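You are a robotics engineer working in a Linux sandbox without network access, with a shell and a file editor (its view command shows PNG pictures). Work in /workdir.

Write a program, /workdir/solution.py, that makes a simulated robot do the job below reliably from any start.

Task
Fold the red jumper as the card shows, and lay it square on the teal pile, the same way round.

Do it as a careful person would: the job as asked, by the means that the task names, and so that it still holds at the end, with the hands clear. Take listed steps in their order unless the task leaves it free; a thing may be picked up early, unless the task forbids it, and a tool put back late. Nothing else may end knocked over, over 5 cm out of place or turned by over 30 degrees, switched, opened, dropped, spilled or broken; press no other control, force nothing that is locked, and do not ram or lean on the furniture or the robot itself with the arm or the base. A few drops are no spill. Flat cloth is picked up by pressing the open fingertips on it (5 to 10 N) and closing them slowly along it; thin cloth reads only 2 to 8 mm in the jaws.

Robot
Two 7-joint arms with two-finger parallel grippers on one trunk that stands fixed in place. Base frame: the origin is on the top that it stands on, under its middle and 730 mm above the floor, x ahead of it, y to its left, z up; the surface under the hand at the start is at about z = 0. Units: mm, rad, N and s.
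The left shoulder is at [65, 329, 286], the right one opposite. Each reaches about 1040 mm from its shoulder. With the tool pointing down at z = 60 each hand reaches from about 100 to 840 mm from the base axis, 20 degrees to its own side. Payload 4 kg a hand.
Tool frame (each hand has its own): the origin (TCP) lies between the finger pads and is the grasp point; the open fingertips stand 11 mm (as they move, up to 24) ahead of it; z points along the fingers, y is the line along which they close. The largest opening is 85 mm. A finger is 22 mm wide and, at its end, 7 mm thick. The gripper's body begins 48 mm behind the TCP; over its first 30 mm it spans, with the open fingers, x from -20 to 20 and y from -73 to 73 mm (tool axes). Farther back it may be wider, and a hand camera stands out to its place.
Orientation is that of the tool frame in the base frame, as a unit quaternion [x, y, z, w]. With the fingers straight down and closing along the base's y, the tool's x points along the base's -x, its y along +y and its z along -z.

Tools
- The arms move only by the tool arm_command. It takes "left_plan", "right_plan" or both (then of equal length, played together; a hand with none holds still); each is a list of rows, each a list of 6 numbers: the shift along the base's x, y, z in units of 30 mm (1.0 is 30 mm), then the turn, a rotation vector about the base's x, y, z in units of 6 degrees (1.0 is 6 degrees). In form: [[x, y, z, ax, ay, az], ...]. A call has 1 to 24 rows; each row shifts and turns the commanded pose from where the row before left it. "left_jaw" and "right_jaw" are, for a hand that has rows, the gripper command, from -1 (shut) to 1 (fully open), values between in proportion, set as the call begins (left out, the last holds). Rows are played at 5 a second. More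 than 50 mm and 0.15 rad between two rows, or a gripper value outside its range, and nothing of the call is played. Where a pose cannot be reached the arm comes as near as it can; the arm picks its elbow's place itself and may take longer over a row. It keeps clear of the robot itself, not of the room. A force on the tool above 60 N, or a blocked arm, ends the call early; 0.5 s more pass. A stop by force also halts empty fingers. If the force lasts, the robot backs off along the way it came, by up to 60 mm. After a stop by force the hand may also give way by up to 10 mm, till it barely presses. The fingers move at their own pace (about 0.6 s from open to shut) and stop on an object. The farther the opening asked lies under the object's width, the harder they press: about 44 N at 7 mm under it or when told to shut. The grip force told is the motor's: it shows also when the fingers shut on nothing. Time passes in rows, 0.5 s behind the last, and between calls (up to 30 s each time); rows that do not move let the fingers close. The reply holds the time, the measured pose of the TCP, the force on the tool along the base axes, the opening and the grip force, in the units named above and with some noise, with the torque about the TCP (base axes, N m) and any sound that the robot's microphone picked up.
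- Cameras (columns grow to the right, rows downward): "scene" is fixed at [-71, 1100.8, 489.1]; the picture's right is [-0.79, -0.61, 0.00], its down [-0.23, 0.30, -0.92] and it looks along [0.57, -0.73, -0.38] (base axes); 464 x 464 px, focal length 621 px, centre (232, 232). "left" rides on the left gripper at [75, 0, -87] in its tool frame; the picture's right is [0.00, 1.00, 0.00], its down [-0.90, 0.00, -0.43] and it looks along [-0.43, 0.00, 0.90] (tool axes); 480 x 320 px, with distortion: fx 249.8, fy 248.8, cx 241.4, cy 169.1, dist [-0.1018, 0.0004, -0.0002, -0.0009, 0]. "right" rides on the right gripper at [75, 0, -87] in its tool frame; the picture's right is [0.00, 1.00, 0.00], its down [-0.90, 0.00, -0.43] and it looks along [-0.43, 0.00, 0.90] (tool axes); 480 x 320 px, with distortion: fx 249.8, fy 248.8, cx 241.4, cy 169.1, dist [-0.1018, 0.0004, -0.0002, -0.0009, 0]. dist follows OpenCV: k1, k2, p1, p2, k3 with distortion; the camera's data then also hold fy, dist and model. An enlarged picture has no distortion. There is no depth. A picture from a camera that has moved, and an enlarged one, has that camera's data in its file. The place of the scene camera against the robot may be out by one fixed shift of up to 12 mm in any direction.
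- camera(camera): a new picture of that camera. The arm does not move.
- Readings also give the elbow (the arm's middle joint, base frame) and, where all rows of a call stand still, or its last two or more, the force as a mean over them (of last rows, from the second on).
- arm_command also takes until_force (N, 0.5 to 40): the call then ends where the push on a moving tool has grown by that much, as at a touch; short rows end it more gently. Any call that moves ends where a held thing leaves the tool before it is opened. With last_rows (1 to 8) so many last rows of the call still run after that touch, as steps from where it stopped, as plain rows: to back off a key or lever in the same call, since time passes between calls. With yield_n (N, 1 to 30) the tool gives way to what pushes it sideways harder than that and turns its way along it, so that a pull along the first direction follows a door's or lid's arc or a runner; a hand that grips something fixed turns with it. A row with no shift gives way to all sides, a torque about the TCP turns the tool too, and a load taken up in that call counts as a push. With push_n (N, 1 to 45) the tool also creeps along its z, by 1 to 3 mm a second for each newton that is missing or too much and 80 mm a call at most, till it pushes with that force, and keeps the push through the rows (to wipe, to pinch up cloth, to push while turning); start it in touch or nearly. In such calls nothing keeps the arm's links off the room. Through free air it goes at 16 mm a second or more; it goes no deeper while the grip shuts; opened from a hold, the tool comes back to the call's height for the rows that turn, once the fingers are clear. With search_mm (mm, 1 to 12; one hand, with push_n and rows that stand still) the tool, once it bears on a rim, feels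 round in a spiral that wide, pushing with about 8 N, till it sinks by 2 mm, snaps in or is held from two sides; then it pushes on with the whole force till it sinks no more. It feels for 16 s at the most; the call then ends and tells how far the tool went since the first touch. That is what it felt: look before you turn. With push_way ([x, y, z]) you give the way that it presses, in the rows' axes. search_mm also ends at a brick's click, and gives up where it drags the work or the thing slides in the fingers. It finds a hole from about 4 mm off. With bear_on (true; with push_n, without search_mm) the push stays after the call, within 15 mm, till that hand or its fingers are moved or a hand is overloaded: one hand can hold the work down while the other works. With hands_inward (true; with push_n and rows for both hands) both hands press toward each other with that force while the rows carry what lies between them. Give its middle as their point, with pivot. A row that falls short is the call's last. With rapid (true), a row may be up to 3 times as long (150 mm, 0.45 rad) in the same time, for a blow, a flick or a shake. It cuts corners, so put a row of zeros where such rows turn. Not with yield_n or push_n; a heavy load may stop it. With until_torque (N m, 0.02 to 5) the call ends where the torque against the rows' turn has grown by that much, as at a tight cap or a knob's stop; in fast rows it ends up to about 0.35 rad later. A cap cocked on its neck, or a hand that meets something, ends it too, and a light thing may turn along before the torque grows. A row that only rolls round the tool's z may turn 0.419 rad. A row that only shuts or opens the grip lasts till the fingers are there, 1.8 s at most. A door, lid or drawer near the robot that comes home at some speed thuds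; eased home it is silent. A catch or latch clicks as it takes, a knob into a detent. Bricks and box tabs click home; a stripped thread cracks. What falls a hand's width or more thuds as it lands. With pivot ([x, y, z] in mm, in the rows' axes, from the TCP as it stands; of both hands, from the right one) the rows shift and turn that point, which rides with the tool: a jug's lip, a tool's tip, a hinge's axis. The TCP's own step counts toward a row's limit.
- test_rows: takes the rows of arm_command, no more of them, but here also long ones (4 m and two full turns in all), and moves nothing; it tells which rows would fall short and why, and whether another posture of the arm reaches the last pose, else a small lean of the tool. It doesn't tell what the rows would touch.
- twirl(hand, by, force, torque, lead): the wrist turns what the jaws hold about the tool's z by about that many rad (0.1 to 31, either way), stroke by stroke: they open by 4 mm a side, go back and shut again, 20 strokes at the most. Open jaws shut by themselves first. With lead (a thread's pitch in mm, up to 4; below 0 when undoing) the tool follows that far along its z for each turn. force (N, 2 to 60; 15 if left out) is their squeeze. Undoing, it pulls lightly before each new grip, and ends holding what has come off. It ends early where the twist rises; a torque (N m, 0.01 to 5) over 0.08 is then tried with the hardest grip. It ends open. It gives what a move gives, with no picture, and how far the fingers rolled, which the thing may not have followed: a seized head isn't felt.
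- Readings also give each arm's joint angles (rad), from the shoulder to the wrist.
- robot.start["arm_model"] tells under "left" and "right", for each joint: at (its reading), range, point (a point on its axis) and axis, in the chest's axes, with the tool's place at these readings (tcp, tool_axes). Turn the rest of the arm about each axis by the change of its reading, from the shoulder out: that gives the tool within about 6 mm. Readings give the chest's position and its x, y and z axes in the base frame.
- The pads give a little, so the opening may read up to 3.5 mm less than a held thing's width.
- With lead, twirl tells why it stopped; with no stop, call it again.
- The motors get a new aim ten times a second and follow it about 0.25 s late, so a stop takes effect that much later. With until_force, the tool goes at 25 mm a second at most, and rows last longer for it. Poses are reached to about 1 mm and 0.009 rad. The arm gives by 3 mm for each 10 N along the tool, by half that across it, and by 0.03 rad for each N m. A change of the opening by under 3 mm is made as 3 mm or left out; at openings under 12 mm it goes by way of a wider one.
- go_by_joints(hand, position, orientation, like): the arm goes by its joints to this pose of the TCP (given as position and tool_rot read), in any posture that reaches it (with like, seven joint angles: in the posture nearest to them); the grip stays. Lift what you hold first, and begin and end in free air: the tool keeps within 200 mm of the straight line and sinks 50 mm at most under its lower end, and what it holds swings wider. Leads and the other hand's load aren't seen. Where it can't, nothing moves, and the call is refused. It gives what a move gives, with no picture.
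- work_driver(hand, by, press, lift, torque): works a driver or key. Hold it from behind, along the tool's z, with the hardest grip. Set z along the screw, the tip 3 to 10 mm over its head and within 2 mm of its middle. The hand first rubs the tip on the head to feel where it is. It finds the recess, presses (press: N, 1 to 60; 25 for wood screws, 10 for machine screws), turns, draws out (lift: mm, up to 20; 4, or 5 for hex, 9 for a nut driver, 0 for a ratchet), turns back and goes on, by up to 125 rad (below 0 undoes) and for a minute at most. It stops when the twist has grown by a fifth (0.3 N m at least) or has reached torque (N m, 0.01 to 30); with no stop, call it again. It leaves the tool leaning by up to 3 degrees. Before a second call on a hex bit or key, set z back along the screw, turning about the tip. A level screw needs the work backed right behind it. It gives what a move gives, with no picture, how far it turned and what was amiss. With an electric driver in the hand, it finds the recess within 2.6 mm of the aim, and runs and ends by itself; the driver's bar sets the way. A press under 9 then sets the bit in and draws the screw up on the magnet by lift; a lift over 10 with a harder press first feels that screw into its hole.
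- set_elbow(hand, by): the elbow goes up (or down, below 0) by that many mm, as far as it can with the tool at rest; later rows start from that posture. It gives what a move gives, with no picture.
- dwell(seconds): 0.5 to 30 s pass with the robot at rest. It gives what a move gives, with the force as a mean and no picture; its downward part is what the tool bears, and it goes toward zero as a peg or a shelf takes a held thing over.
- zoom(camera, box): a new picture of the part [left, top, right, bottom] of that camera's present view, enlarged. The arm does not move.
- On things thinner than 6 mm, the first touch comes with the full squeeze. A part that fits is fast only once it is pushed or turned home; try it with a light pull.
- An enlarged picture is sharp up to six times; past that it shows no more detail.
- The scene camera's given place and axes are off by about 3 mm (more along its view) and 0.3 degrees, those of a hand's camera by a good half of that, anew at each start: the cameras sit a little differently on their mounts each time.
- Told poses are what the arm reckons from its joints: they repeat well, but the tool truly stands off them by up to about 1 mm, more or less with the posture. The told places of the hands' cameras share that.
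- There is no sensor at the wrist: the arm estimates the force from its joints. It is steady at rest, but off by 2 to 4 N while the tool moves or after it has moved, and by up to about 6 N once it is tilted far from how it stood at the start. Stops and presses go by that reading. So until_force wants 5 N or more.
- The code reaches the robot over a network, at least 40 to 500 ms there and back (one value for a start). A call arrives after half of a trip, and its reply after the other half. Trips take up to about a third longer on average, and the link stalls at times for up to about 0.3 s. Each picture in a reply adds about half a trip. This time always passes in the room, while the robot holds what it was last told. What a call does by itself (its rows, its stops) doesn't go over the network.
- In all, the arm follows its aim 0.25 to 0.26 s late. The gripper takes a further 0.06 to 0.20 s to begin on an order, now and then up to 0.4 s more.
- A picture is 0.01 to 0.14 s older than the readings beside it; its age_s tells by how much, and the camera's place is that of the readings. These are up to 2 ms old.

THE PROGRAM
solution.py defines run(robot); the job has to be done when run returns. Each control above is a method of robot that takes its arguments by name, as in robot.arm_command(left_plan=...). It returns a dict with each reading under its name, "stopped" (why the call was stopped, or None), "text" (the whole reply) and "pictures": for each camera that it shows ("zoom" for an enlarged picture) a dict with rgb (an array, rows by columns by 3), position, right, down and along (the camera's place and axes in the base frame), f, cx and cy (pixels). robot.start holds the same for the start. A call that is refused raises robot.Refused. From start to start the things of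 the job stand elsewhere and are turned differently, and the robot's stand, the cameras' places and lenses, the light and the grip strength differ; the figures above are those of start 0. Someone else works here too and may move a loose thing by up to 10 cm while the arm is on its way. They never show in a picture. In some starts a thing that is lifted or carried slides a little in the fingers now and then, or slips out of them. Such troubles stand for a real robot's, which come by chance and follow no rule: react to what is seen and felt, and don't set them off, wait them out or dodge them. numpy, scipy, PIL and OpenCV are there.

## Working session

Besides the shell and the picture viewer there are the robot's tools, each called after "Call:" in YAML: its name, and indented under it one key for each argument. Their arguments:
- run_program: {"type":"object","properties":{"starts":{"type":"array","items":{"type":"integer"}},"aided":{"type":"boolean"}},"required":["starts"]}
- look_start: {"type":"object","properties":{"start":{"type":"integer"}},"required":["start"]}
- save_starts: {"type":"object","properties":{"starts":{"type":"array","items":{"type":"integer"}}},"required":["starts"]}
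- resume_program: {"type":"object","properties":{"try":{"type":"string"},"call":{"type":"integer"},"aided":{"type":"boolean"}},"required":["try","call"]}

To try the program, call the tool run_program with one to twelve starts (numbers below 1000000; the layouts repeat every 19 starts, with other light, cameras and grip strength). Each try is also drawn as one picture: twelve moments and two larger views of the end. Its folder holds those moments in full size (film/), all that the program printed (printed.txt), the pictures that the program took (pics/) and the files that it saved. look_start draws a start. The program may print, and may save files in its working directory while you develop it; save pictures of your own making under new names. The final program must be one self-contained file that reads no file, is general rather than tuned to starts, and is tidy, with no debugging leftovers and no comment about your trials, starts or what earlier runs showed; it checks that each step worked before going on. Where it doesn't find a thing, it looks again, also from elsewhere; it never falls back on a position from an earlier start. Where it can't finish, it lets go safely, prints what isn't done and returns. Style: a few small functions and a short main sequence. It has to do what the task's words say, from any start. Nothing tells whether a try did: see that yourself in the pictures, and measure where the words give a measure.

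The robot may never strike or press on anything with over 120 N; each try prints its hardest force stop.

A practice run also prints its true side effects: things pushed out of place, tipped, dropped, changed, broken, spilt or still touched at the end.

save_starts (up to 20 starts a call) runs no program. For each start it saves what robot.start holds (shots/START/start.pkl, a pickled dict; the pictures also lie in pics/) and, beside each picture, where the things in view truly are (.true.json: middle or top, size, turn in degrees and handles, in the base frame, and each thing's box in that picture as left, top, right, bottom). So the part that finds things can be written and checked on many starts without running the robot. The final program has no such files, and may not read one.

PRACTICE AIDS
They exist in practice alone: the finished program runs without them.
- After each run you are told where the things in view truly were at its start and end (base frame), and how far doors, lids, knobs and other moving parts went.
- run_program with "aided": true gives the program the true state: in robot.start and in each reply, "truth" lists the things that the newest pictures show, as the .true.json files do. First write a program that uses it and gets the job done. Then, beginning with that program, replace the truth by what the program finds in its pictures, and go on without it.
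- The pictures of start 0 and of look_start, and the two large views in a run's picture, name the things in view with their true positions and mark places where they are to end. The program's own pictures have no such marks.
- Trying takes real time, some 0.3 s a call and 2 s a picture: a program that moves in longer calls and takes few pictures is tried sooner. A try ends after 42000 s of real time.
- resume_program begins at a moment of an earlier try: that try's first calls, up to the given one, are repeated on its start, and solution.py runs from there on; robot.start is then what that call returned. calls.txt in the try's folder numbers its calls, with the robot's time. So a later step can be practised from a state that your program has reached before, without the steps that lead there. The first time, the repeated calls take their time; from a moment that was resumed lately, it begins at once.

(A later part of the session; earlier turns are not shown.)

```bash
cd /workdir && cat src/d_steps.py
```

```text
# ---------------------------------------------------------------- finding the things

def locate_card(arms):
    """Finds the card, and with it the wall, and lowers the hands clear of the shelf."""
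    for camera in ('scene', 'left', 'right', 'scene'):
        card = find_card(arms.picture(camera))
        if card is not None:
            break
    else:
        raise Trouble('the card was not found')
    arms.card = card - [30, 0]
    arms.move({h: pose((min(p[0], arms.wall - 310), p[1]), 180, p[3]) for h, p in zip(HANDS, map(arms.pose, HANDS))}, jaw=40)
    for h, k in SIDE.items():
        arms.unwind(h, 60 * k)


def locate_pile(arms):
    """Looks for the pile from above, in front of the card, and measures the card from there too."""
    scene = arms.picture('scene')
    teal = largest_patch(sample(scene, redness(scene), GRID, 40) < TEAL, 9)
    before_card = arms.card - [170, 0]
    for xy in [teal.mean(0)] * (len(teal) > 100) + [before_card + [0, y] for y in (0, -130, 130)]:
        picture = look_down(arms, xy)
        card, pile = find_card(picture, arms.card), find_pile(picture)
        arms.card = arms.card if card is None else card
        if pile is not None:
            return pile
    raise Trouble('the teal pile was not found')


def locate_cuffs(arms):
    """Looks at the heap from both sides and gives the grips on its two outermost tips."""
    scene = arms.picture('scene')
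    free = (GRID[..., 0] < arms.wall - 50) & (GRID[..., 1] < arms.card[1] - 200)
    heap = largest_patch((sample(scene, redness(scene), GRID, 45) > RED) & free)
    heap = heap if len(heap) > 300 else look(arms, 0)
    if len(heap) < 300:
        raise Trouble('the red jumper was not found')
    middle, half = heap.mean(0) + [30, 0], 110
    for _ in range(5):
        spots = {h: middle + [0, half * k] for h, k in SIDE.items()}
        arms.move({h: pose(xy, 180, outward(h, xy)) for h, xy in spots.items()})
        log(arms, 'heap')  # dev
        left, right = (find_tip(largest_patch(sample(p, redness(p), GRID, 8) > RED), way)
                       for p, way in zip(map(arms.picture, HANDS), (85, -62)))
        off, wider = (left + right) / 2 - middle, max((left - right)[1] / 2 + 25, 110) - half
        middle, half = middle + off, half + wider
        say('    tips', left, right, off)  # dev
        if abs(off[1]) < 30 and abs(off[0]) < 80 and wider < 30:
            ahead = bearing(left - right) - 90
            return {'left': pose(left + 10 * unit(ahead), 0, ahead - 120), 'right': pose(right + 10 * unit(ahead), 0, ahead - 67)}
    raise Trouble('the cuffs were not found')


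def clear_line(arms, pile):
    """A line along x with room for the spread sleeves on both sides."""
    corner = min(pile.at(u, v)[1] for u in (-92, 92) for v in (-92, 92))
    return Frame((0, min(max(-10, arms.card[1] - 645), arms.card[1] - 445, corner - 355)), 0)


# ---------------------------------------------------------------- the steps, each with its fault in mm

def lay_out(arms, line, points):
    """Hangs the jumper by its cuffs and draws it onto the table, the hem folded back toward the robot."""
    grips, y = locate_cuffs(arms), line.origin[1] + 35
    for h in HANDS:
        arms.unwind(h, grips[h][3])
    pinch(arms, grips, 30, press=-0.5)
    show_truth(arms)  # dev
    x = min(330, arms.wall - 380)
    arms.move({h: [shifted(g, (-25, 0), 100), pose((x + 60, (g[1] + y + 335 * k) / 2), 200, 20 - 20 * k),
                   pose((x, y + 335 * k), 330, 90)] for (h, g), k in zip(grips.items(), (1, -1))})
    log(arms, 'up')  # dev
    check_held(arms, HANDS)

    def draw(*way):
        arms.move({h: [pose((x, y + half * k), z, 90 - 20 * k, (lean, 0)) for x, half, z, lean in way] for h, k in SIDE.items()})
    start, end = np.interp(abs(y), [60, 100], [146, 125]), min(430, arms.wall - 275)
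    draw((start, V['half'], 315, -28))
    arms.hold(HANDS, None)
    draw((start + 3, V['half'], V['z1'], -27), (end - 17, V['half'] + 4, 35, 0), (end, V['half'] + 4, 12, 0))
    log(arms, 'drawn')  # dev
    arms.hold(HANDS, 50)


def lay_out_fault(points):
    depth = edge(points, 0, 1, -60, 60) - edge(points, 0, -1, -60, 60)
    return max(520 - np.ptp(points[:, 1]), abs(depth - 205) - 45)


def turn_hem_out(arms, line, points):
    """Takes the hem by its corners and lays it over, away from the robot."""
    if lay_out_fault(points) > 25:
        raise Trouble('the corners of the hem were not found')
    middle = np.median(points[:, 1])
    points = points[abs(points[:, 1] - middle) < 180]
    crease, grips = edge(points, 0, 1, middle - 90, middle + 90), {}
    outer = 'left' if line.at(0, middle)[1] > 0 else 'right'
    for h, k in SIDE.items():
        v = points[np.argmax(points @ [-1, 0.8 * k]), 1] - 16 * k
        xy = line.at(edge(points, 0, -1, v - 10, v + 10) + V['hem_a'], v)
        grips[h] = pose(xy, 0, outward(h, xy) if h == outer else 90 * SIDE[outer], (4, 0))
    say('    hem', *[g[:2] for g in grips.values()], crease)  # dev
    pinch(arms, grips, 34, line.u)
    x, y = (grips['left'] + grips['right'])[:2] / 2
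    half, radius = length((grips['left'] - grips['right'])[:2])[0] / 2 + V['spread'], np.clip(crease - x, 170, 190)
    way = [(x + 0.3 * radius, 0.5 * radius, 0), (crease, 0.95 * radius, 0), (crease + 0.7 * radius, 0.65 * radius, 0),
           (min(crease + radius + V['pull'], arms.wall - 100), 8, -10)]

    def draw(*way):
        arms.move({h: [pose((x, y + half * k), z, 90 * SIDE[outer], (lean, 0)) for x, z, lean in way] for h, k in SIDE.items()})
    draw(*way)
    log(arms, 'flipped')  # dev
    arms.hold(HANDS, 22)
    draw(*[(way[-1][0] + x, V['flip_z'], 0) for x in (12, 24, 36)])


def spread_fault(points):
    middle = np.median(points[:, 1])
    hem = min(edge(points, 0, 1, middle + v - 10, middle + v + 10) for v in (-70, 70))
    return 310 - (hem - points[:, 0].min())


def side_excess(points, k):
    """How far that side stands out beyond its fold line, at the shoulder and at the hem."""
    return (max(k * sides(points, 48)) - FOLD_AT_SHOULDER - 18,
            max(k * sides(points, BODY_LENGTH - 17)) - FOLD_AT_HEM - 18)


def fold_side(arms, body, points, hand):
    """Folds that hand's side of the body in, by the shoulder and the corner of the hem."""
    k, y, other = SIDE[hand], body.origin[1], OTHER[hand]
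    inward, folds = -k * body.v, []
    for excess, (u, out, line, z, lean) in zip(side_excess(points, k), (
            (62, SHOULDER_OUT, FOLD_AT_SHOULDER, 16, 6),
            (BODY_LENGTH - 17, min(max(k * sides(points, BODY_LENGTH - 17)), 140), FOLD_AT_HEM, 11, 0))):
        flap = out - 26 - line
        grip = pose(body.at(u, k * (line + flap)), 0, body.angle, 6 * inward)
        if excess > 0:
            folds.append((grip, pose(body.at(u, k * (line - max(flap, 12))), z, body.angle, -25 * inward + lean * body.u), max(flap, 8) + 10))
    jobs = dict(zip((hand, other), folds))
    if other in jobs:
        arms.move({hand: shifted(folds[0][0], (0, 30 * k), 130), other: pose((arms.wall - 210, y - 130 * k), 170, body.angle)})
        arms.move({other: shifted(folds[1][0], z=100)})
    else:
        arms.move({hand: shifted(folds[0][0], z=150), other: aside(arms, other, y)})
    pinch(arms, {h: job[0] for h, job in jobs.items()}, 36, inward)
    arms.move({h: arc(arms.pose(h), *job[1:]) for h, job in jobs.items()}, step=30)
    let_go(arms, jobs, V['sweep'] * inward)
    if other in jobs:
        arms.move({other: pose((arms.wall - 240, y - 160 * k), 170, 0), hand: pose((folds[0][0][0], y + 160 * k), 150, 0)})


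def side_fault(points, hand):
    return max(side_excess(points, SIDE[hand]))


def lay_sleeve(arms, body, points, hand):
    """Swings the sleeve over by its cuff and lays it down along the body."""
    k = SIDE[hand]
    cuff, direction = find_cuff(points, k)
    root, start = np.array([42, k * (2 * FOLD_AT_SHOULDER - SHOULDER_OUT)]), cuff - 24 * unit(direction)
    (du, dv), radius = start - root, length(start - root)[0]
    final = -k * np.degrees(np.arcsin(min((abs(root[1]) + V['cuff_v']) / radius, 0.5)))
    heading, turn, along = body.angle + direction - 90 * k, 180 * k - direction + final, unit(body.angle + final)
    inward = -unit(body.angle + direction)
    grip = pose(body.at(*start), 0, heading, 6 * inward)
    arms.move({hand: shifted(grip, z=130), OTHER[hand]: aside(arms, OTHER[hand], body.origin[1])})
    pinch(arms, {hand: grip}, 36, inward)
    way = [pose(body.at(*(root + [du - 4, out * dv])), up * abs(dv), heading + part * turn)
           for out, up, part in ((0.88, 0.3, 0.05), (0.58, 0.7, 0.25), (0, 0.9, 0.5))]
    for part in (0.35, 0.7):
        ray = (1 - part) * np.array([du, 0, abs(dv)]) + part * radius * np.array([*unit(final), 0])
        ray *= 0.93 * radius / length(ray)
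        way.append(pose(body.at(*(root + ray[:2])), ray[2] + 8, heading + turn * (1 + part) / 2, -15 * part * along))
    way.append(pose(body.at(*(root + (radius - 3) * unit(final))), 15, heading + turn, -20 * along))
    arms.move({hand: way}, step=35)
    let_go(arms, [hand], 25 * along)


def sleeve_fault(points, hand):
    return np.sort(SIDE[hand] * points[:, 1])[-40] - 125


def fold_hem(arms, body, points):
    """Folds the hem up to the shoulders."""
    upper, lower = sides(points, 55).mean(), sides(points, BODY_LENGTH - 14).mean()
    u = points[abs(points[:, 1] - upper) < 60, 0].min() + V['land'] + 26
    hem = {h: edge(points, 0, 1, lower + 62 * k - 10, lower + 62 * k + 10) - 26 for h, k in SIDE.items()}
    arms.move({h: pose((arms.wall - 320, body.origin[1] + 130 * k), 160, 90 * k) for h, k in SIDE.items()})
    pinch(arms, {h: pose(body.at(hem[h], lower + 62 * k), 0, body.angle + 90 * k, -6 * body.u - 10 * k * body.v)
                 for h, k in SIDE.items()}, 36, -body.u)
    arms.move({h: arc(arms.pose(h), pose(body.at(u, upper + 62 * k), 23, body.angle + 90 * k, 22 * body.u - 10 * k * body.v),
                      0.43 * (hem[h] - u), 8) for h, k in SIDE.items()}, step=35)
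    let_go(arms, HANDS, -34 * body.u, 28)


def hem_fault(points):
    return np.ptp(points[:, 0]) - 225


def repeat(arms, frame, points, step, fault, *hand):
    """Does a step until a new look shows that it worked, and gives the jumper's points in the frame."""
    for _ in range(3):
        try:
            step(arms, frame, points, *hand)
        except Trouble:
            say(traceback.format_exc())  # dev
            put_down(arms)
        points = frame.local(look(arms, frame.origin[1]))
        say('   ', step.__name__, *hand, 'fault', round(fault(points, *hand)), widths(points))  # dev
        if fault(points, *hand) <= 0:
            return points
    if fault(points, *hand) > 25:
        raise Trouble(f"the step '{step.__name__.replace('_', ' ')}' did not work")
    return points


def carry(arms, way, jaw=0):
    """Takes the hands side by side through (place, height, direction, lean along it, how far the cloth is laid over).

    A leaning hand holds the cloth by one corner of its fingertips, so that corner is put in place.
    """
    goals = {h: [] for h in HANDS}
    for xy, z, angle, lean, over in way:
        frame, (up, ahead) = Frame(xy, angle), unit(90 * over)
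        poses = {h: pose(frame.at(0, V['apart'] * k), z, angle + 90, lean * frame.u - (1 + 11 * k) * frame.v) for h, k in SIDE.items()}
        side = np.degrees(np.arcsin(arms.eased({h: np.array([p, p]) for h, p in poses.items()})['right'][1].apply([0, 0, 1])[:2] @ frame.v))
        poses['right'][3] += V['twist'] * (1 - over) * np.clip((side - 20) / 20, 0, 1)
        turns, resting = arms.eased({h: np.array([p, p]) for h, p in poses.items()}), arms.touching(poses, jaw, -z)
        for h, p in poses.items():
            corner = V['corner'] * abs(turns[h][1].apply([1, 0, 0]) @ [*(ahead * frame.u), up])
            lag = corner * ahead + over * V['lag'] * abs(turns[h][1].apply([1, 0, 0])[2])
            goals[h].append(shifted(p, -lag * frame.u, over * (resting[h][2] - z) - corner * up))
    arms.move(goals, jaw, step=35, turn=6)


def take_packet(arms, packet, width):
    """Pinches all layers at the collar end, one hand after the other so that each can stand upright."""
    grips = {h: pose(packet.at(0, 65 * k), 0, packet.angle + 90, V['tilt'] * packet.u) for h, k in SIDE.items()}
    second, first = sorted(HANDS, key=lambda h: length(grips[h][:2] - shoulder(h)[:2])[0])
    arms.move({h: pose((arms.wall - 380, packet.origin[1] + 160 * k), 170, 90 if k > 0 else 0) for h, k in SIDE.items()})
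    arms.unwind('right', 90)
    arms.unwind('left')
    pinch(arms, {first: grips[first]}, width, packet.u, V['press'])
    lean = arms.leant(second, shifted(grips[second], -width / 2 * packet.u))[4:] - 20 * SIDE[first] * packet.v
    arms.move({first: pose(grips[first][:2], 17, packet.angle + 90, lean)})
    pinch(arms, {second: grips[second]}, width, packet.u, V['press'])


def turn_onto_pile(arms, body, points, pile):
    """Lifts the folded jumper by its collar end and lays it over onto the pile, face up."""
    top, end, bite = points[:, 0].min(), edge(points, 0, 1, -40, 40), V['land'] + V['bite']
    middle = (sides(points, top + 90).mean() + sides(points, end - 30).mean()) / 2
    packet, hang = Frame(body.at(top + bite, middle), body.angle), end - top - bite + 5
    take_packet(arms, packet, bite + 4)
    carry(arms, [(packet.at(u, 0), z, packet.angle, 0, 0) for u, z in ((15, 65), (55, 130), (80, 180), (80, 240))])
    log(arms, 'lifted'); snap(arms, 'left'); show_truth(arms)  # dev
    check_held(arms, HANDS)
    pile, down = Frame(pile.at(0, -3), pile.angle), V['down']
    carry(arms, [((max(arms.wall - 400, 250), (packet.origin[1] + pile.origin[1]) / 2), 255, pile.angle / 2, 0, 0),
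                 (pile.at(-20, 0), 260, pile.angle, 0, 0), (pile.at(down, 0), hang + 90, pile.angle, 0, 0)])
    log(arms, 'over'); snap(arms, 'scene')  # dev
    last = down + hang + V['more']
    carry(arms, [(pile.at(down + on * (last - down), 0), 63 + up * (hang - 4), pile.angle, V['roll'] * min(1.3 * on, 1), on)
                 for on, up in ((0.03, 1), (0.3, 0.83), (0.62, 0.55), (0.88, 0.24), (1, 0))])
    log(arms, 'placed'); snap(arms, 'scene'); show_truth(arms)  # dev
    carry(arms, [(pile.at(last, 0), 59, pile.angle, V['roll'], 1)], 28)
    carry(arms, [(pile.at(last + u, 0), z, pile.angle, lean, 1) for u, z, lean in
                 ((25, V['out_z'], V['out_roll']), (bite + 5, V['out_z'] - 2, V['out_roll']), (bite + 5, 150, -10))], 28)
    arms.move({'right': aside(arms, 'right', pile.origin[1] - 100) + pose((0, 0), 0, 90), 'left': pose(pile.at(0, 40), 240, 90)})


def fingertips(pile, u, v, z, width, turn=0):
    """The pose that puts the left hand's open fingertips side by side across the pile."""
    return pose(pile.at(u, v), z + 1 - drawn_back(width), pile.angle + turn, -6 * pile.u)


def comb(arms, pile):
    """Strokes over the collar, so that it unfolds and spreads."""
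    arms.move({'left': [fingertips(pile, -22, 0, z, 44) for z in (140, 68)] + [fingertips(pile, 40, 0, 66, 44)]}, jaw=44, step=30)
    arms.move({'left': [fingertips(pile, u, 0, z, 85) for u, z in ((50, 63), (60, 62), (90, 62), (90, 140))]}, jaw=85, step=30)


def draw_out(arms, pile):
    """Draws the top layer toward the collar with the open fingertips, which rolls the fold out to length."""
    for _ in range(3):
        line, skew = find_band(report(arms, pile), pile)
        pull = V['line'] - line
        say('    band', round(line), round(skew))  # dev
        if pull < 5:
            return
        start, pull = line + V['draw_u'], 1.15 * pull + 4
        arms.move({'left': [fingertips(pile, start, 0, z, 85, np.clip(skew, -pull, pull)) for z in (150, V['draw_z'], V['draw_z'])]}, jaw=85, pressing=True)
        log(arms, 'press')  # dev
        arms.move({'left': fingertips(pile, start + pull, 0, V['draw_z'], 85)}, step=12, pressing=True)
        log(arms, 'drew')  # dev
        arms.move({'left': fingertips(pile, start + pull, 0, 140, 85)})


def pat(arms, pile):
    """Presses the fold flat."""
    for v in (48, -48):
        spot = pose(pile.at(V['pat_u'], v), V['pat_z'], pile.angle, -10 * pile.u)
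        arms.move({'left': shifted(spot, z=70)}, jaw=48)
        arms.move({'left': [spot, spot]}, step=25)
        log(arms, 'pat')  # dev
        arms.move({'left': shifted(spot, z=70)})


def fold_jumper(arms):
    locate_card(arms)
    pile = locate_pile(arms)
    line = clear_line(arms, pile)
    say('variant', V, 'card', arms.card, 'pile', pile.origin, pile.angle, 'y', line.origin[1])  # dev
    points = repeat(arms, line, None, lay_out, lay_out_fault)
    points = repeat(arms, line, points, turn_hem_out, spread_fault) + line.origin
    body = find_body(points)
    points = body.local(points)
    say('    frame', body.origin, body.angle, widths(points))  # dev
    for step, fault in ((fold_side, side_fault), (lay_sleeve, sleeve_fault)):
        for hand in HANDS:
            points = repeat(arms, body, points, step, fault, hand)
    points = repeat(arms, body, points, fold_hem, hem_fault)
    pile = locate_pile(arms)
    turn_onto_pile(arms, body, points, pile)
    report(arms, pile)  # dev
    comb(arms, pile)
    draw_out(arms, pile)
    pat(arms, pile)
    report(arms, pile, True)  # dev


def run(robot):
    arms = Arms(robot)
    arms = Arms(Spy(robot))  # dev
    try:
        fold_jumper(arms)
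    except (Trouble, robot.Refused) as trouble:
        say(traceback.format_exc())  # dev
        if arms.card is not None:
            put_down(arms)
        print(f'The jumper is not folded onto the pile: {trouble}')
```

```bash
cd /workdir && cat src/b_vision.py
```

```text
# ---------------------------------------------------------------- seeing

RED, TEAL, PILE_HEIGHT = 0.17, -0.08, 51
BODY_LENGTH, SHOULDER_OUT = 355, 152
FOLD_AT_SHOULDER, FOLD_AT_HEM = 94, 78
GRID = np.stack(np.meshgrid(np.arange(0, 780, 2.0), np.arange(-640, 900, 2.0), indexing='ij'), -1)


def project(picture, points):
    off = points - np.array(picture['position'])
    depth = np.maximum(off @ picture['along'], 1e-3)
    x, y = off @ picture['right'] / depth, off @ picture['down'] / depth
    k1, k2, p1, p2, k3 = picture.get('dist', np.zeros(5))
    r = np.minimum(x * x + y * y, 2.5)
    gain = 1 + r * (k1 + r * (k2 + r * k3))
    x, y = x * gain + 2 * p1 * x * y + p2 * (r + 2 * x * x), y * gain + p1 * (r + 2 * y * y) + 2 * p2 * x * y
    return picture['cx'] + picture['f'] * x, picture['cy'] + picture.get('fy', picture['f']) * y


def redness(picture):
    """Above zero on red cloth and below it on teal, whatever the light."""
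    rgb = cv2.GaussianBlur(picture['rgb'].astype(np.float32), (0, 0), 0.7)
    rgb *= 150 / np.percentile(rgb[:190].reshape(-1, 3), 60, axis=0)
    return (rgb[..., 0] - rgb[..., 1]) / (rgb.sum(-1) + 25)


def sample(picture, image, xy, z):
    """The image's values at a grid of places; 0 where they are out of view."""
    points = np.dstack([xy, np.broadcast_to(z, xy.shape[:2])])
    column, row = (a.astype(np.float32) for a in project(picture, points))
    return cv2.remap(image, column, row, cv2.INTER_LINEAR)


def largest_patch(mask, gap=3):
    """The table points of the largest connected part of a mask on GRID."""
    mask = cv2.morphologyEx(mask.astype(np.uint8), cv2.MORPH_CLOSE, np.ones((gap, gap), np.uint8))
    count, labels, stats, _ = cv2.connectedComponentsWithStats(mask)
    return GRID[labels == 1 + np.argmax(stats[1:, 4])] if count > 1 else np.empty((0, 2))


def find_card(picture, near=None):
    """The middle of the card's foot, from its four red figures; None if they don't show."""
    feet = GRID[120::2, 320::2]
    figures = [(y, z) for y in (-108, -92, 92, 108) for z in (93, 113, 180, 215)]
    blanks = [(y, z) for y in (-160, -45, 0, 45, 160) for z in (103, 160)] + [(y, z) for y in (-100, 100) for z in (60, 143)]
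    red = np.clip(redness(picture) / 0.12, 0, 1).astype(np.float32)
    on, off = (np.mean([sample(picture, red, feet + [CARD_SLOPE * z, y], z) for y, z in spots], 0)
               for spots in (figures, blanks))
    score = cv2.GaussianBlur(on - off, (0, 0), 1.5)
    if near is not None:
        score[length(feet - near)[..., 0] > 115] = 0
    return feet[np.unravel_index(np.argmax(score), score.shape)] if score.max() > 0.25 else None


def find_pile(picture):
    """The frame of the teal pile seen from above, u toward its collar; None if it is not all in view."""
    red = sample(picture, redness(picture), GRID, PILE_HEIGHT - 6)
    teal = largest_patch(red < TEAL, 15)
    if len(teal) < 100:
        return None
    centre, size, angle = cv2.minAreaRect(teal.astype(np.float32))
    if not 165 < min(size) <= max(size) < 225:
        return None
    frames = [Frame(centre, wrap(angle + turn + 2)) for turn in (0, 90, 180, 270)]
    inside = (abs(frames[0].local(GRID)) < 72).all(-1)
    band = GRID[inside & (red > 0.4 * np.median(red[inside]))]
    return min(frames, key=lambda f: f.local(band)[:, 0].mean() + f.local(band)[:, 0].std())


def find_band(picture, pile):
    """How far along the pile the upper line of the red jumper's band lies, and how it is turned."""
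    red, local = sample(picture, redness(picture), GRID, 78), pile.local(GRID)
    collar = edge(pile.local(largest_patch(red > RED, 15)), 0, 1, -60, 60)
    inside = (abs(local[..., 1]) < 60) & (abs(local[..., 0] - collar + 85) < 45)
    band = local[inside & (red < 0.6 * np.median(red[inside]))]
    left, right = edge(band, 0, 1, 16, 56), edge(band, 0, 1, -56, -16)
    return (left + right) / 2, bearing([72, right - left])


def find_tip(points, direction):
    """The middle of the cloth's outermost tip in that direction."""
    if not len(points):
        raise Trouble('the red jumper is out of view')
    tip = points[np.argmax(points @ unit(direction))]
    return points[length(points - tip)[:, 0] < 40].mean(0)


def edge(points, axis, sign, low, high):
    """The cloth's usual outer limit along one axis, between two values of the other."""
    across = points[:, 1 - axis]
    strips = [points[(across >= a) & (across < a + 4), axis] for a in np.arange(low, high, 4)]
    limits = [(sign * strip).max() for strip in strips if len(strip)]
    if not limits:
        raise Trouble('the jumper does not lie as it should')
    return sign * (np.median(limits) + 0.7)


def sides(points, u):
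    """The left and the right edge of the jumper's body at u."""
    body = points[abs(points[:, 1]) < 185]
    return np.array([edge(body, 1, k, u - 8, u + 8) for k in (1, -1)])


def find_body(points):
    """The frame of the spread jumper, from its hem and its sides."""
    body = Frame((0, np.median(points[points[:, 0] > points[:, 0].max() - 100, 1])), 0)
    back = np.array([-150, -120, -90, -60, -30])
    for _ in range(3):
        local = body.local(points)
        hem = edge(local, 0, 1, -70, 70)
        slope, v = np.polyfit(back, [sides(local, hem + b).mean() for b in back], 1)
        skew = (edge(local, 0, 1, v - 95, v - 35) - edge(local, 0, 1, v + 35, v + 95)) / 130
        angle = body.angle + bearing([1, 0.6 * slope + 0.4 * skew])
        body = Frame(body.at(hem, v) - BODY_LENGTH * unit(angle), angle)
    return body


def find_cuff(points, k):
    """The middle of the end of the sleeve that lies out to side k, and the sleeve's direction."""
    root = np.array([96, 40 * k])
    sleeve = points[k * points[:, 1] > max(FOLD_AT_SHOULDER + 15, (k * points[:, 1]).max() - 70)] - root
    if len(sleeve) < 20:
        raise Trouble('the cuff was not found')
    end = sleeve[length(sleeve)[:, 0] > length(sleeve).max() - 45]
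    along = end @ unit(bearing(end.mean(0)))
    reach = np.percentile(along, 97)
    direction = bearing(end[along > reach - 22].mean(0))
    return root + reach * unit(direction), direction
```

```bash
cd /workdir; cat my/drift.py; cat src/x_air.py; cat my/trouble.py; ls my runs | head -150; nproc
```

```text
import sys,pickle; sys.path.insert(0,'/workdir')
import numpy as np, core as S
from scipy.spatial.transform import Rotation as R
model,rec=pickle.load(open('/workdir/runs/026_start25/rec.pkl','rb'))
def links(hand,wrist,turn,swing):
    elbow=S.elbow_at(hand,wrist,swing); upper=elbow-S.shoulder(hand)
    ahead=np.sign(upper[:2]@(wrist-S.shoulder(hand))[:2])
    j1,j2=np.radians(S.bearing(ahead*upper)),ahead*np.arccos(upper[2]/421)
    link=R.from_euler('ZY',[j1,j2]); fore=link.inv().apply(wrist-elbow)
    j3,j4=np.radians(S.bearing(fore)),np.arccos(fore[2]/np.linalg.norm(fore)); link=link*R.from_euler('ZY',[j3,j4])
    return np.array([j1,j2,j3,j4,*(link.inv()*turn).as_euler('ZYZ')])
def sw(h,st):
    w=np.array(st[h+'_position'])-R.from_quat(st[h+'_tool_rot']).apply([0,0,310]); return np.argmin(S.length(S.elbow_at(h,w,np.arange(-90,91)[:,None])-st[h+'_elbow']))-90
def predict(h,st,plan,W):
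    p=np.array(st[h+'_position']); t=R.from_quat(st[h+'_tool_rot']); s=sw(h,st); q=links(h,p-t.apply([0,0,310]),t,s)
    for r in np.array(plan):
        p=p+30*r[:3]; t=R.from_rotvec(6*r[3:],degrees=True)*t; w=p-t.apply([0,0,310])
        a,b=(S.wrap(links(h,w,t,s+d)-q,np.pi)*W for d in (0,1)); n=b-a; s-=np.clip(n@a/(n@n),-6,6); q=links(h,w,t,s)
    return s
for W in (np.ones(7),np.array([1,1,1,1,.6,.6,.6]),np.array([1,1,1,1,1.4,1.4,1.4])):
    out=[]
    for (_,_,a),(name,kw,b) in zip(rec,rec[1:]):
        if name!='arm_command': continue
        for h in S.HANDS:
            if h+'_plan' in kw and len(kw[h+'_plan'])>1: out.append((sw(h,a),sw(h,b),round(predict(h,a,kw[h+'_plan'],W))))
    o=np.array(out); print(W,'rms drift',np.std(o[:,1]-o[:,0]).round(1),'rms err',np.sqrt(np.mean((o[:,2]-o[:,1])**2)).round(1),'max',abs(o[:,2]-o[:,1]).max())
    if W[4]==1: print(' '.join(f'{a}>{b}({c})' for a,b,c in out))
def _shape(polys,o):
    m=np.zeros(GRID.shape[:2],np.uint8)
    for p in polys: cv2.fillPoly(m,[((np.array(p)+o-GRID[0,0])/2)[:,::-1].round().astype(np.int32)],1)
    return GRID[m>0]
def _half(k,st):
    b={0:[(0,0),(0,40),(42,148),(150,148),(355,129),(355,0)],1:[(0,0),(0,40),(20,87),(355,87),(355,0)]}[min(st,1)]
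    s={0:[[(42,148),(150,148),(180,330),(140,340)]],1:[[(60,80),(170,80),(150,280),(110,280)]],2:[]}[st]
    return [[(u,k*v) for u,v in p] for p in [b]+s]
_seq=[[[(-55,129),(-55,-129),(150,-148),(150,148)],[(100,-330),(140,-330),(140,330),(100,330)]]]+[_half(1,a)+_half(-1,b) for a,b in ((0,0),(1,0),(1,1),(2,1),(2,2))]+[[[(0,40),(10,88),(185,88),(185,-88),(10,-88),(0,-40)]]]
_look=look
def look(arms,y,level=8):
    arms.picture=lambda c:arms.robot.start['pictures'][c]
    _look(arms,y,level); del arms.picture
    return _shape(_seq.pop(0) if len(_seq)>1 else _seq[0],[min(430,arms.wall-275)+25-(175 if START<57 else 140),y])
_pinch=pinch
def pinch(arms,grips,width,inward=(0,0),press=0.5):
    arms.width=lambda h:3; _pinch(arms,grips,width,inward,press); del arms.width; log(arms,'pinched',True)
def check_held(*a): pass
_let_go=let_go
def let_go(arms,*a): log(arms,'laid',True); _let_go(arms,*a); log(arms,'gone',True)
_cuffs=locate_cuffs
def locate_cuffs(arms):
    g=_cuffs(arms); c=(g['left']+g['right'])[:2]/2-[40,0]; y=clear_line(arms,arms.pile).origin[1]
    arms.move({'left':pose((arms.wall-360,c[1]+250),200,45),'right':pose(c,150,0)},jaw=85)
    arms.move({'right':pose(c,8,0)}); arms.hold(['right'],0); log(arms,'heap held')
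    x=min(c[0],arms.wall-260)
    arms.move({'right':[pose((x,c[1]-100),130,0),pose((x,max(y-520,arms.card[1]-1030)),130,0)]}); arms.hold(['right'],85)
    arms.move({'right':pose((arms.wall-350,y-450),260,0)}); arms.robot.dwell(seconds=2); arms.picture('scene')
    arms.move({h:pose(g[h][:2],180,outward(h,g[h][:2])) for h in HANDS})
    return g
_pile=locate_pile
def locate_pile(arms): arms.pile=_pile(arms); return arms.pile
def snap(*a): pass
def report(arms,*a): log(arms,'end')
def show_truth(a): pass
_b=[(-20,8),(7,0)]
def find_band(*a): return _b.pop(0)
import sys,glob,re
for run in sorted(glob.glob(f'/workdir/runs/{sys.argv[1]}_*')):
    L=open(run+'/log.txt').read().split('\n'); s=int(run.split('start')[-1].split('_')[0]); print('==',s,'L',s%19,'elbow calls',sum('    elbow' in l for l in L),'last',[l[:22] for l in L if l.startswith('[')][-1]); n=0
    for i,l in enumerate(L):
        if ('TROUBLE' in l or 'REFUSED' in l) and 'held thing' not in l:
            n+=1
            if n>int(sys.argv[2]): break
            prev=[x for x in L[:i] if 'fault' in x or 'variant' in x or 'tips' in x][-1:]; tag=[x[:10] for x in L[:i] if x.startswith('[')][-1:]
            l=re.sub(r'(\d)\.\d(?=[,\]])',r'\1',l).replace('; the commanded pose is now the measured one','').replace('out of reach, approached as far as the arm can','OOR'); l=re.sub(r'(\.\d\d)\d',r'\1',l)
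            print('  after',[p.split(' fault')[0].strip()[:18] for p in prev],tag,l.strip()[8:400])
my:
band.py
drift.py
dry.py
ed.py
ends.py
final.py
heaps.py
last.py
looks.py
m.png
m1.png
m2.png
mont.py
scenes.py
scenes0.png
scenes1.png
sleeves.py
stage.py
t_perc.py
tops.py
trouble.py

runs:
002_start1
003_start0
004_start0
005_start0
006_start0
006_start11
006_start16
006_start5
007_start111
007_start16
007_start35
007_start54
007_start73
007_start92
008_start112
008_start131
008_start150
008_start17
008_start36
008_start55
008_start74
008_start93
009_start112
009_start131
009_start150
009_start169
009_start17
009_start188
009_start207
009_start226
009_start36
009_start55
009_start74
009_start93
010_start226
011_start74
012_start112
012_start131
012_start150
012_start169
012_start17
012_start188
012_start207
012_start226
012_start36
012_start55
012_start74
012_start93
013_start112
013_start131
013_start150
013_start169
013_start17
013_start188
013_start207
013_start226
013_start36
013_start55
013_start74
013_start93
014_start112
014_start131
014_start150
014_start169
014_start17
014_start188
014_start207
014_start226
014_start36
014_start55
014_start74
014_start93
015_start112
015_start131
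015_start150
015_start169
015_start17
015_start188
015_start207
015_start226
015_start36
015_start55
015_start74
015_start93
016_start112
016_start131
016_start150
016_start169
016_start17
016_start188
016_start207
016_start226
016_start36
016_start55
016_start74
016_start93
017_start112
017_start131
017_start150
017_start169
017_start17
017_start188
017_start207
017_start226
017_start36
017_start55
017_start74
017_start93
018_start0
018_start1
018_start10
018_start11
018_start13
018_start17
018_start2
018_start4
018_start5
018_start6
018_start7
018_start8
019_start19
019_start20
019_start21
019_start22
019_start24
019_start245
2
```

```bash
cd /workdir && sed -i "s/^def links/rec=[r for r in rec if 'left_position' in r[2]]\ndef links/" my/drift.py && time python3 my/drift.py
```

```text
[1. 1. 1. 1. 1. 1. 1.] rms drift 11.4 rms err 7.8 max 34
1>0(0) 1>3(4) -6>0(0) 11>19(19) 0>6(6) 19>29(30) 6>3(3) 29>23(22) 12>9(9) 12>9(9) 9>-14(-7) 9>12(13) -14>-3(-1) 12>-5(-4) -3>0(-1) -5>-1(-2) 0>1(0) -1>1(0) 1>4(38) 1>2(32) 4>-1(0) 2>0(-1) -1>8(7) 0>8(10) 8>5(5) 8>5(5) 46>25(38) 45>51(52) 25>35(35) 51>34(33) 35>21(22) 34>22(21) 21>47(48) 22>49(49) 47>33(32) 49>34(34) 33>48(48) 34>49(49)
[1.  1.  1.  1.  0.6 0.6 0.6] rms drift 11.4 rms err 9.3 max 29
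[1.  1.  1.  1.  1.4 1.4 1.4] rms drift 11.4 rms err 9.5 max 38
real	0m0.770s
user	0m0.873s
sys	0m0.066s
```

```bash
cd /workdir && python3 my/trouble.py 027 3; cat my/dry.py
```

```text
== 21 L 2 elbow calls 8 last [end] t=356.0 real=926
== 26 L 7 elbow calls 24 last [end] t=568.8 real=152
  after ['tips [354.9 150.5]'] ['[heap held'] go_by_joints stopped (right hand): the arm was blocked [] [([365, 155, 203], [0.46, 0.22, -0.05, 1.96, 0.00, 0.94, 1.11], [145, 293, 696]), ([429, 0, 248], [-2.01, -0.47, -2.57, 1.51, -0.15, 1.10, -1.96], [129, -147, 658])]
  after ['lay_out'] ['[flipped] '] set_elbow stopped (left hand): the arm was blocked (upper arm on something outside) ['left hand OOR: row 1'] [([492, 103, 31], [0.74, 0.77, 0.38, 1.77, -0.42, 0.62, 1.46], [280, 134, 585]), ([492, -127, 33], [1.06, 0.92, 0.97, 1.86, -1.03, 0.84, -1.14], [233, -37, 533])]
  after ['lay_out'] ['[flipped] '] set_elbow stopped (left hand): the arm was blocked (upper arm on something outside) ['left hand OOR: row 1'] [([489, 98, 30], [0.74, 0.76, 0.36, 1.77, -0.40, 0.61, 1.43], [279, 135, 586]), ([492, -127, 33], [1.05, 0.92, 0.97, 1.86, -1.03, 0.84, -1.14], [233, -37, 533])]
== 28 L 9 elbow calls 7 last [end] t=411.7 real=133
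  after ['tips [464.6 351.2]'] ['[pinched] '] arm_command stopped in row 4 (right hand): the arm was blocked (upper arm on something outside) [] [([335, 421, 343], [0.14, -0.06, 0.44, 1.79, 0.02, 1, -1.15], [36, 339, 706]), ([333, -214, 340], [1.44, -0.09, 0.97, 1.80, 0.08, 1.39, 1.00], [64, -364, 705])]
== 29 L 10 elbow calls 15 last [laid] t=188.8 real=10
  after ['turn_hem_out'] ['[laid] t=1'] arm_command stopped in row 3 (right hand): the arm was blocked (upper arm on something outside) [] [([273, 41, 49], [1.32, 0.75, 0.25, 1.82, 0.13, 0.92, -1.21], [135, 49, 590]), ([547, 34, 36], [0.32, 0.86, -0.25, 1.63, -0.34, 0.36, -0.18], [365, -231, 559])]
  after ['turn_hem_out'] ['[laid] t=1'] arm_command stopped in row 3 (right hand): the arm was blocked (upper arm on something outside) [] [([268, 44, 91], [1.33, 0.66, 0.25, 1.82, 0.14, 1.02, -1.20], [125, 75, 615]), ([527, 22, 30], [0.33, 0.86, -0.23, 1.62, -0.34, 0.45, -0.22], [364, -231, 559])]
  after ['turn_hem_out'] ['[laid] t=1'] arm_command stopped in row 3 (right hand): the arm was blocked (upper arm on something outside) [] [([268, 44, 111], [1.34, 0.62, 0.26, 1.80, 0.14, 1.07, -1.20], [122, 89, 624]), ([508, 8, 29], [0.33, 0.86, -0.20, 1.59, -0.33, 0.59, -0.28], [364, -229, 557])]
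== 32 L 13 elbow calls 6 last [end] t=383.2 real=134
== 36 L 17 elbow calls 0 last [end] t=327.5 real=102
== 64 L 7 elbow calls 20 last [end] t=502.5 real=114
  after ['tips [351.5 155.5]'] ['[heap held'] go_by_joints stopped (right hand): the arm was blocked [] [([361, 160, 204], [0.48, 0.21, -0.03, 1.97, 0.02, 0.95, 1.09], [142, 292, 696]), ([427, 9, 256], [-1.91, -0.46, -2.46, 1.52, -0.19, 1.08, -1.96], [109, -142, 659])]
  after ['lay_out'] ['[flipped] '] set_elbow stopped (left hand): the arm was blocked (upper arm on something outside) ['left hand OOR: row 1'] [([491, 103, 31], [0.74, 0.76, 0.36, 1.77, -0.38, 0.61, 1.41], [279, 136, 588]), ([492, -126, 32], [1.04, 0.90, 0.93, 1.85, -0.98, 0.81, -1.18], [236, -45, 540])]
  after ['lay_out'] ['[flipped] '] set_elbow stopped (left hand): the arm was blocked (upper arm on something outside) ['left hand OOR: row 1'] [([526, 99, 33], [0.74, 0.77, 0.36, 1.77, -0.35, 0.49, 1.39], [280, 134, 586]), ([525, -127, 30], [1.03, 0.90, 0.90, 1.87, -1.07, 0.66, -1.11], [238, -47, 540])]
== 67 L 10 elbow calls 18 last [laid] t=268.5 real=12
  after ['fold_side left'] ['[laid] t=2'] arm_command stopped in row 2 (left hand): the arm was blocked (upper arm on something outside) [] [([579, -16, 30], [0.44, 0.84, -0.14, 1.86, 0.05, -0.17, -0.65], [346, 199, 565]), ([314, -20, 39], [1.27, 0.81, 0.25, 1.73, 0.17, 0.93, -1.19], [155, -36, 573])]
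  after ['fold_side left'] ['[laid] t=2'] arm_command stopped in row 2 (left hand): the arm was blocked (upper arm on something outside) [] [([578, -16, 29], [0.44, 0.84, -0.14, 1.85, 0.05, -0.16, -0.65], [346, 199, 565]), ([313, -23, 45], [1.27, 0.80, 0.25, 1.73, 0.17, 0.94, -1.19], [153, -40, 576])]
  after ['fold_side left'] ['[laid] t=2'] arm_command stopped in row 2 (left hand): the arm was blocked (upper arm on something outside) [] [([578, -15, 28], [0.44, 0.84, -0.14, 1.85, 0.05, -0.15, -0.65], [346, 199, 565]), ([312, -23, 49], [1.27, 0.79, 0.25, 1.73, 0.17, 0.95, -1.19], [153, -42, 578])]
"""dry run of solution.py against a fake robot with made-up silhouettes: dry.py layout..."""
import sys,os,json,glob; sys.path.insert(0,'/workdir'); sys.path.insert(0,'/workdir/my')
import numpy as np, pickle, cv2
from scipy.spatial.transform import Rotation as Rot
import solution as S
from heaps import truth
LAY={0:(558,605,288,612,-74),1:(610,670,336,649,-54),2:(554,309,273,418,-115),3:(605,410,326,434,-102),4:(411,722,122,725,-71),5:(557,318,288,343,-71),6:(614,325,331,268,-66),7:(459,474,186,491,-83),8:(613,417,334,461,-109),9:(610,702,330,678,-81),10:(508,684,228,646,-123),11:(607,362,336,388,-93),12:(555,346,272,388,-111),13:(606,684,328,644,-90),14:(561,670,278,641,-123),15:(606,446,320,398,-109),16:(604,428,323,444,-90),17:(610,620,329,684,-115),18:(563,459,285,397,-97)}
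class Fake:
    class Refused(Exception): pass
    def __init__(s,k):
        s.start=pickle.load(open(f'/workdir/shots/{k}/start.pkl','rb')); s.st=dict(s.start); s.n=0; s.sw={h:0 for h in S.HANDS}; s.said=-9; s.L=LAY[k]
    def out(s): s.st['stopped']=None; return dict(s.st)
    def fix(s,h):
        p=np.array(s.st[h+'_position']); R=Rot.from_quat(s.st[h+'_tool_rot']); w=p-R.apply([0,0,310]); a=S.Arms(s); a.state=s.st
        j=S.joint_angles(h,a.pose(h),s.sw[h]); s.st[h+'_joint angles']=j.round(2).tolist(); s.st[h+'_elbow']=S.elbow_at(h,w,s.sw[h]).round().tolist(); d=np.linalg.norm(w-S.shoulder(h))
        o=S.OTHER[h]; ow=np.array(s.st[o+'_position'])-Rot.from_quat(s.st[o+'_tool_rot']).apply([0,0,310])
        def line(h,w): e=np.array(s.st[h+'_elbow']); return np.vstack([np.linspace(e,w,8),np.linspace(w,np.array(s.st[h+'_position'])*0.7+0.3*w,6)])
        gap=S.length(line(h,w)[:,None]-line(o,ow)[None]).min()
        cam=p+R.apply([75,0,-87]); cx,cy=s.L[:2]; near=[q.round() for q in (cam,*np.linspace(p,w,6)[1:]) if (q[2]<300 and abs(q[1]-cy)<255 and q[0]>cx-76+0.5*q[2]-50) or q[0]>cx+135-(30 if q is cam else 55)]
        if (d>733 or d<250 or abs(j[6])>2.85 or j[5]>2 or j[5]<0.1 or abs(j[4])>2.7 or gap<135 or near) and s.n>s.said+5: s.said=s.n; print('   KIN',h,p.round(),w.round(),round(d),np.array2string(j,precision=2),'gap',round(gap),near)
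    def go_by_joints(s,hand,position,orientation,like):
        s.st[hand+'_position']=position; s.st[hand+'_tool_rot']=orientation; a=S.Arms(s); a.state=s.st; p=a.pose(hand)
        s.sw[hand]=min(range(-30,70,3),key=lambda w:abs(S.joint_angles(hand,p,w)-like)[:4].sum()); s.fix(hand); return s.out()
    def set_elbow(s,hand,by):
        a=S.Arms(s); a.state=s.st; w=S.wrist_at(a.pose(hand)); z=s.st[hand+'_elbow'][2]+by; k=1 if s.sw[hand]>=0 else -1
        s.sw[hand]=k*min(range(10,90),key=lambda q:abs(S.elbow_at(hand,w,k*q)[2]-z)); s.fix(hand); return s.out()
    def arm_command(s,**a):
        n=len(a.get('left_plan',a.get('right_plan'))); assert 1<=n<=24
        for h in S.HANDS:
            if h+'_jaw' in a: s.st[h+'_width']=max((a[h+'_jaw']+1)*42.5,7)
        for i in range(n):
            s.n+=1
            for h in S.HANDS:
                if h+'_plan' in a:
                    r=np.array(a[h+'_plan'][i]); assert np.linalg.norm(r[:3])*30<=50 and np.radians(np.linalg.norm(r[3:])*6)<=0.15,r
                    s.st[h+'_position']=(s.st[h+'_position']+r[:3]*30).tolist(); s.st[h+'_tool_rot']=(Rot.from_rotvec(r[3:]*6,degrees=True)*Rot.from_quat(s.st[h+'_tool_rot'])).as_quat().tolist(); s.fix(h)
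        return s.out()
    def camera(s,camera): return s.start
def shape(polys,o):
    m=np.zeros(S.GRID.shape[:2],np.uint8)
    for p in polys: cv2.fillPoly(m,[((np.array(p)+o-S.GRID[0,0])/2)[:,::-1].round().astype(np.int32)],1)
    return S.GRID[m>0]
def patch(k):
    L=LAY[k]; t=truth(k); c=np.array(t['centre'][:2]); oc=np.array(t['own_corners'])[:,:2]; H=S.Frame(c,S.bearing(oc[0]-oc[1])-90)
    S.find_card=lambda p,n=None:np.array([L[0]-88.,L[1]]); S.find_pile=lambda p:S.Frame(L[2:4],L[4]+90)
    S.find_tip=lambda pts,way:H.at(34,71) if way>0 else H.at(32,-100)
    def half(k,st):
        b={0:[(0,0),(0,40),(42,148),(150,148),(355,129),(355,0)],1:[(0,0),(0,40),(20,87),(355,87),(355,0)]}[min(st,1)]
        s={0:[[(42,148),(150,148),(180,330),(140,340)]],1:[[(60,80),(170,80),(150,280),(110,280)]],2:[]}[st]
        return [[(u,k*v) for u,v in p] for p in [b]+s]
    seq=[[[(-55,129),(-55,-129),(150,-148),(150,148)],[(100,-330),(140,-330),(140,330),(100,330)]]]+[half(1,a)+half(-1,b) for a,b in ((0,0),(1,0),(1,1),(2,1),(2,2))]+[[[(0,40),(10,88),(185,88),(185,-88),(10,-88),(0,-40)]]]
    def look(arms,y,level=8):
        real_look(arms,y,level); return shape(seq.pop(0),[min(arms.wall-425,260)+int(os.environ.get('DX',0)),y])
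    S.look=look; S.report=lambda *a:None; _b=[(-20,8),(7,0)]; S.find_band=lambda *a:_b.pop(0)
    lp=S.largest_patch
real_look=S.look; lp=S.largest_patch
if __name__=='__main__':
    if os.environ.get('Q'): S.log=lambda *a:None
    for k in map(int,sys.argv[1:]):
        print('=====',k); patch(k); f=Fake(k); S.run(f); print('rows',f.n)
```

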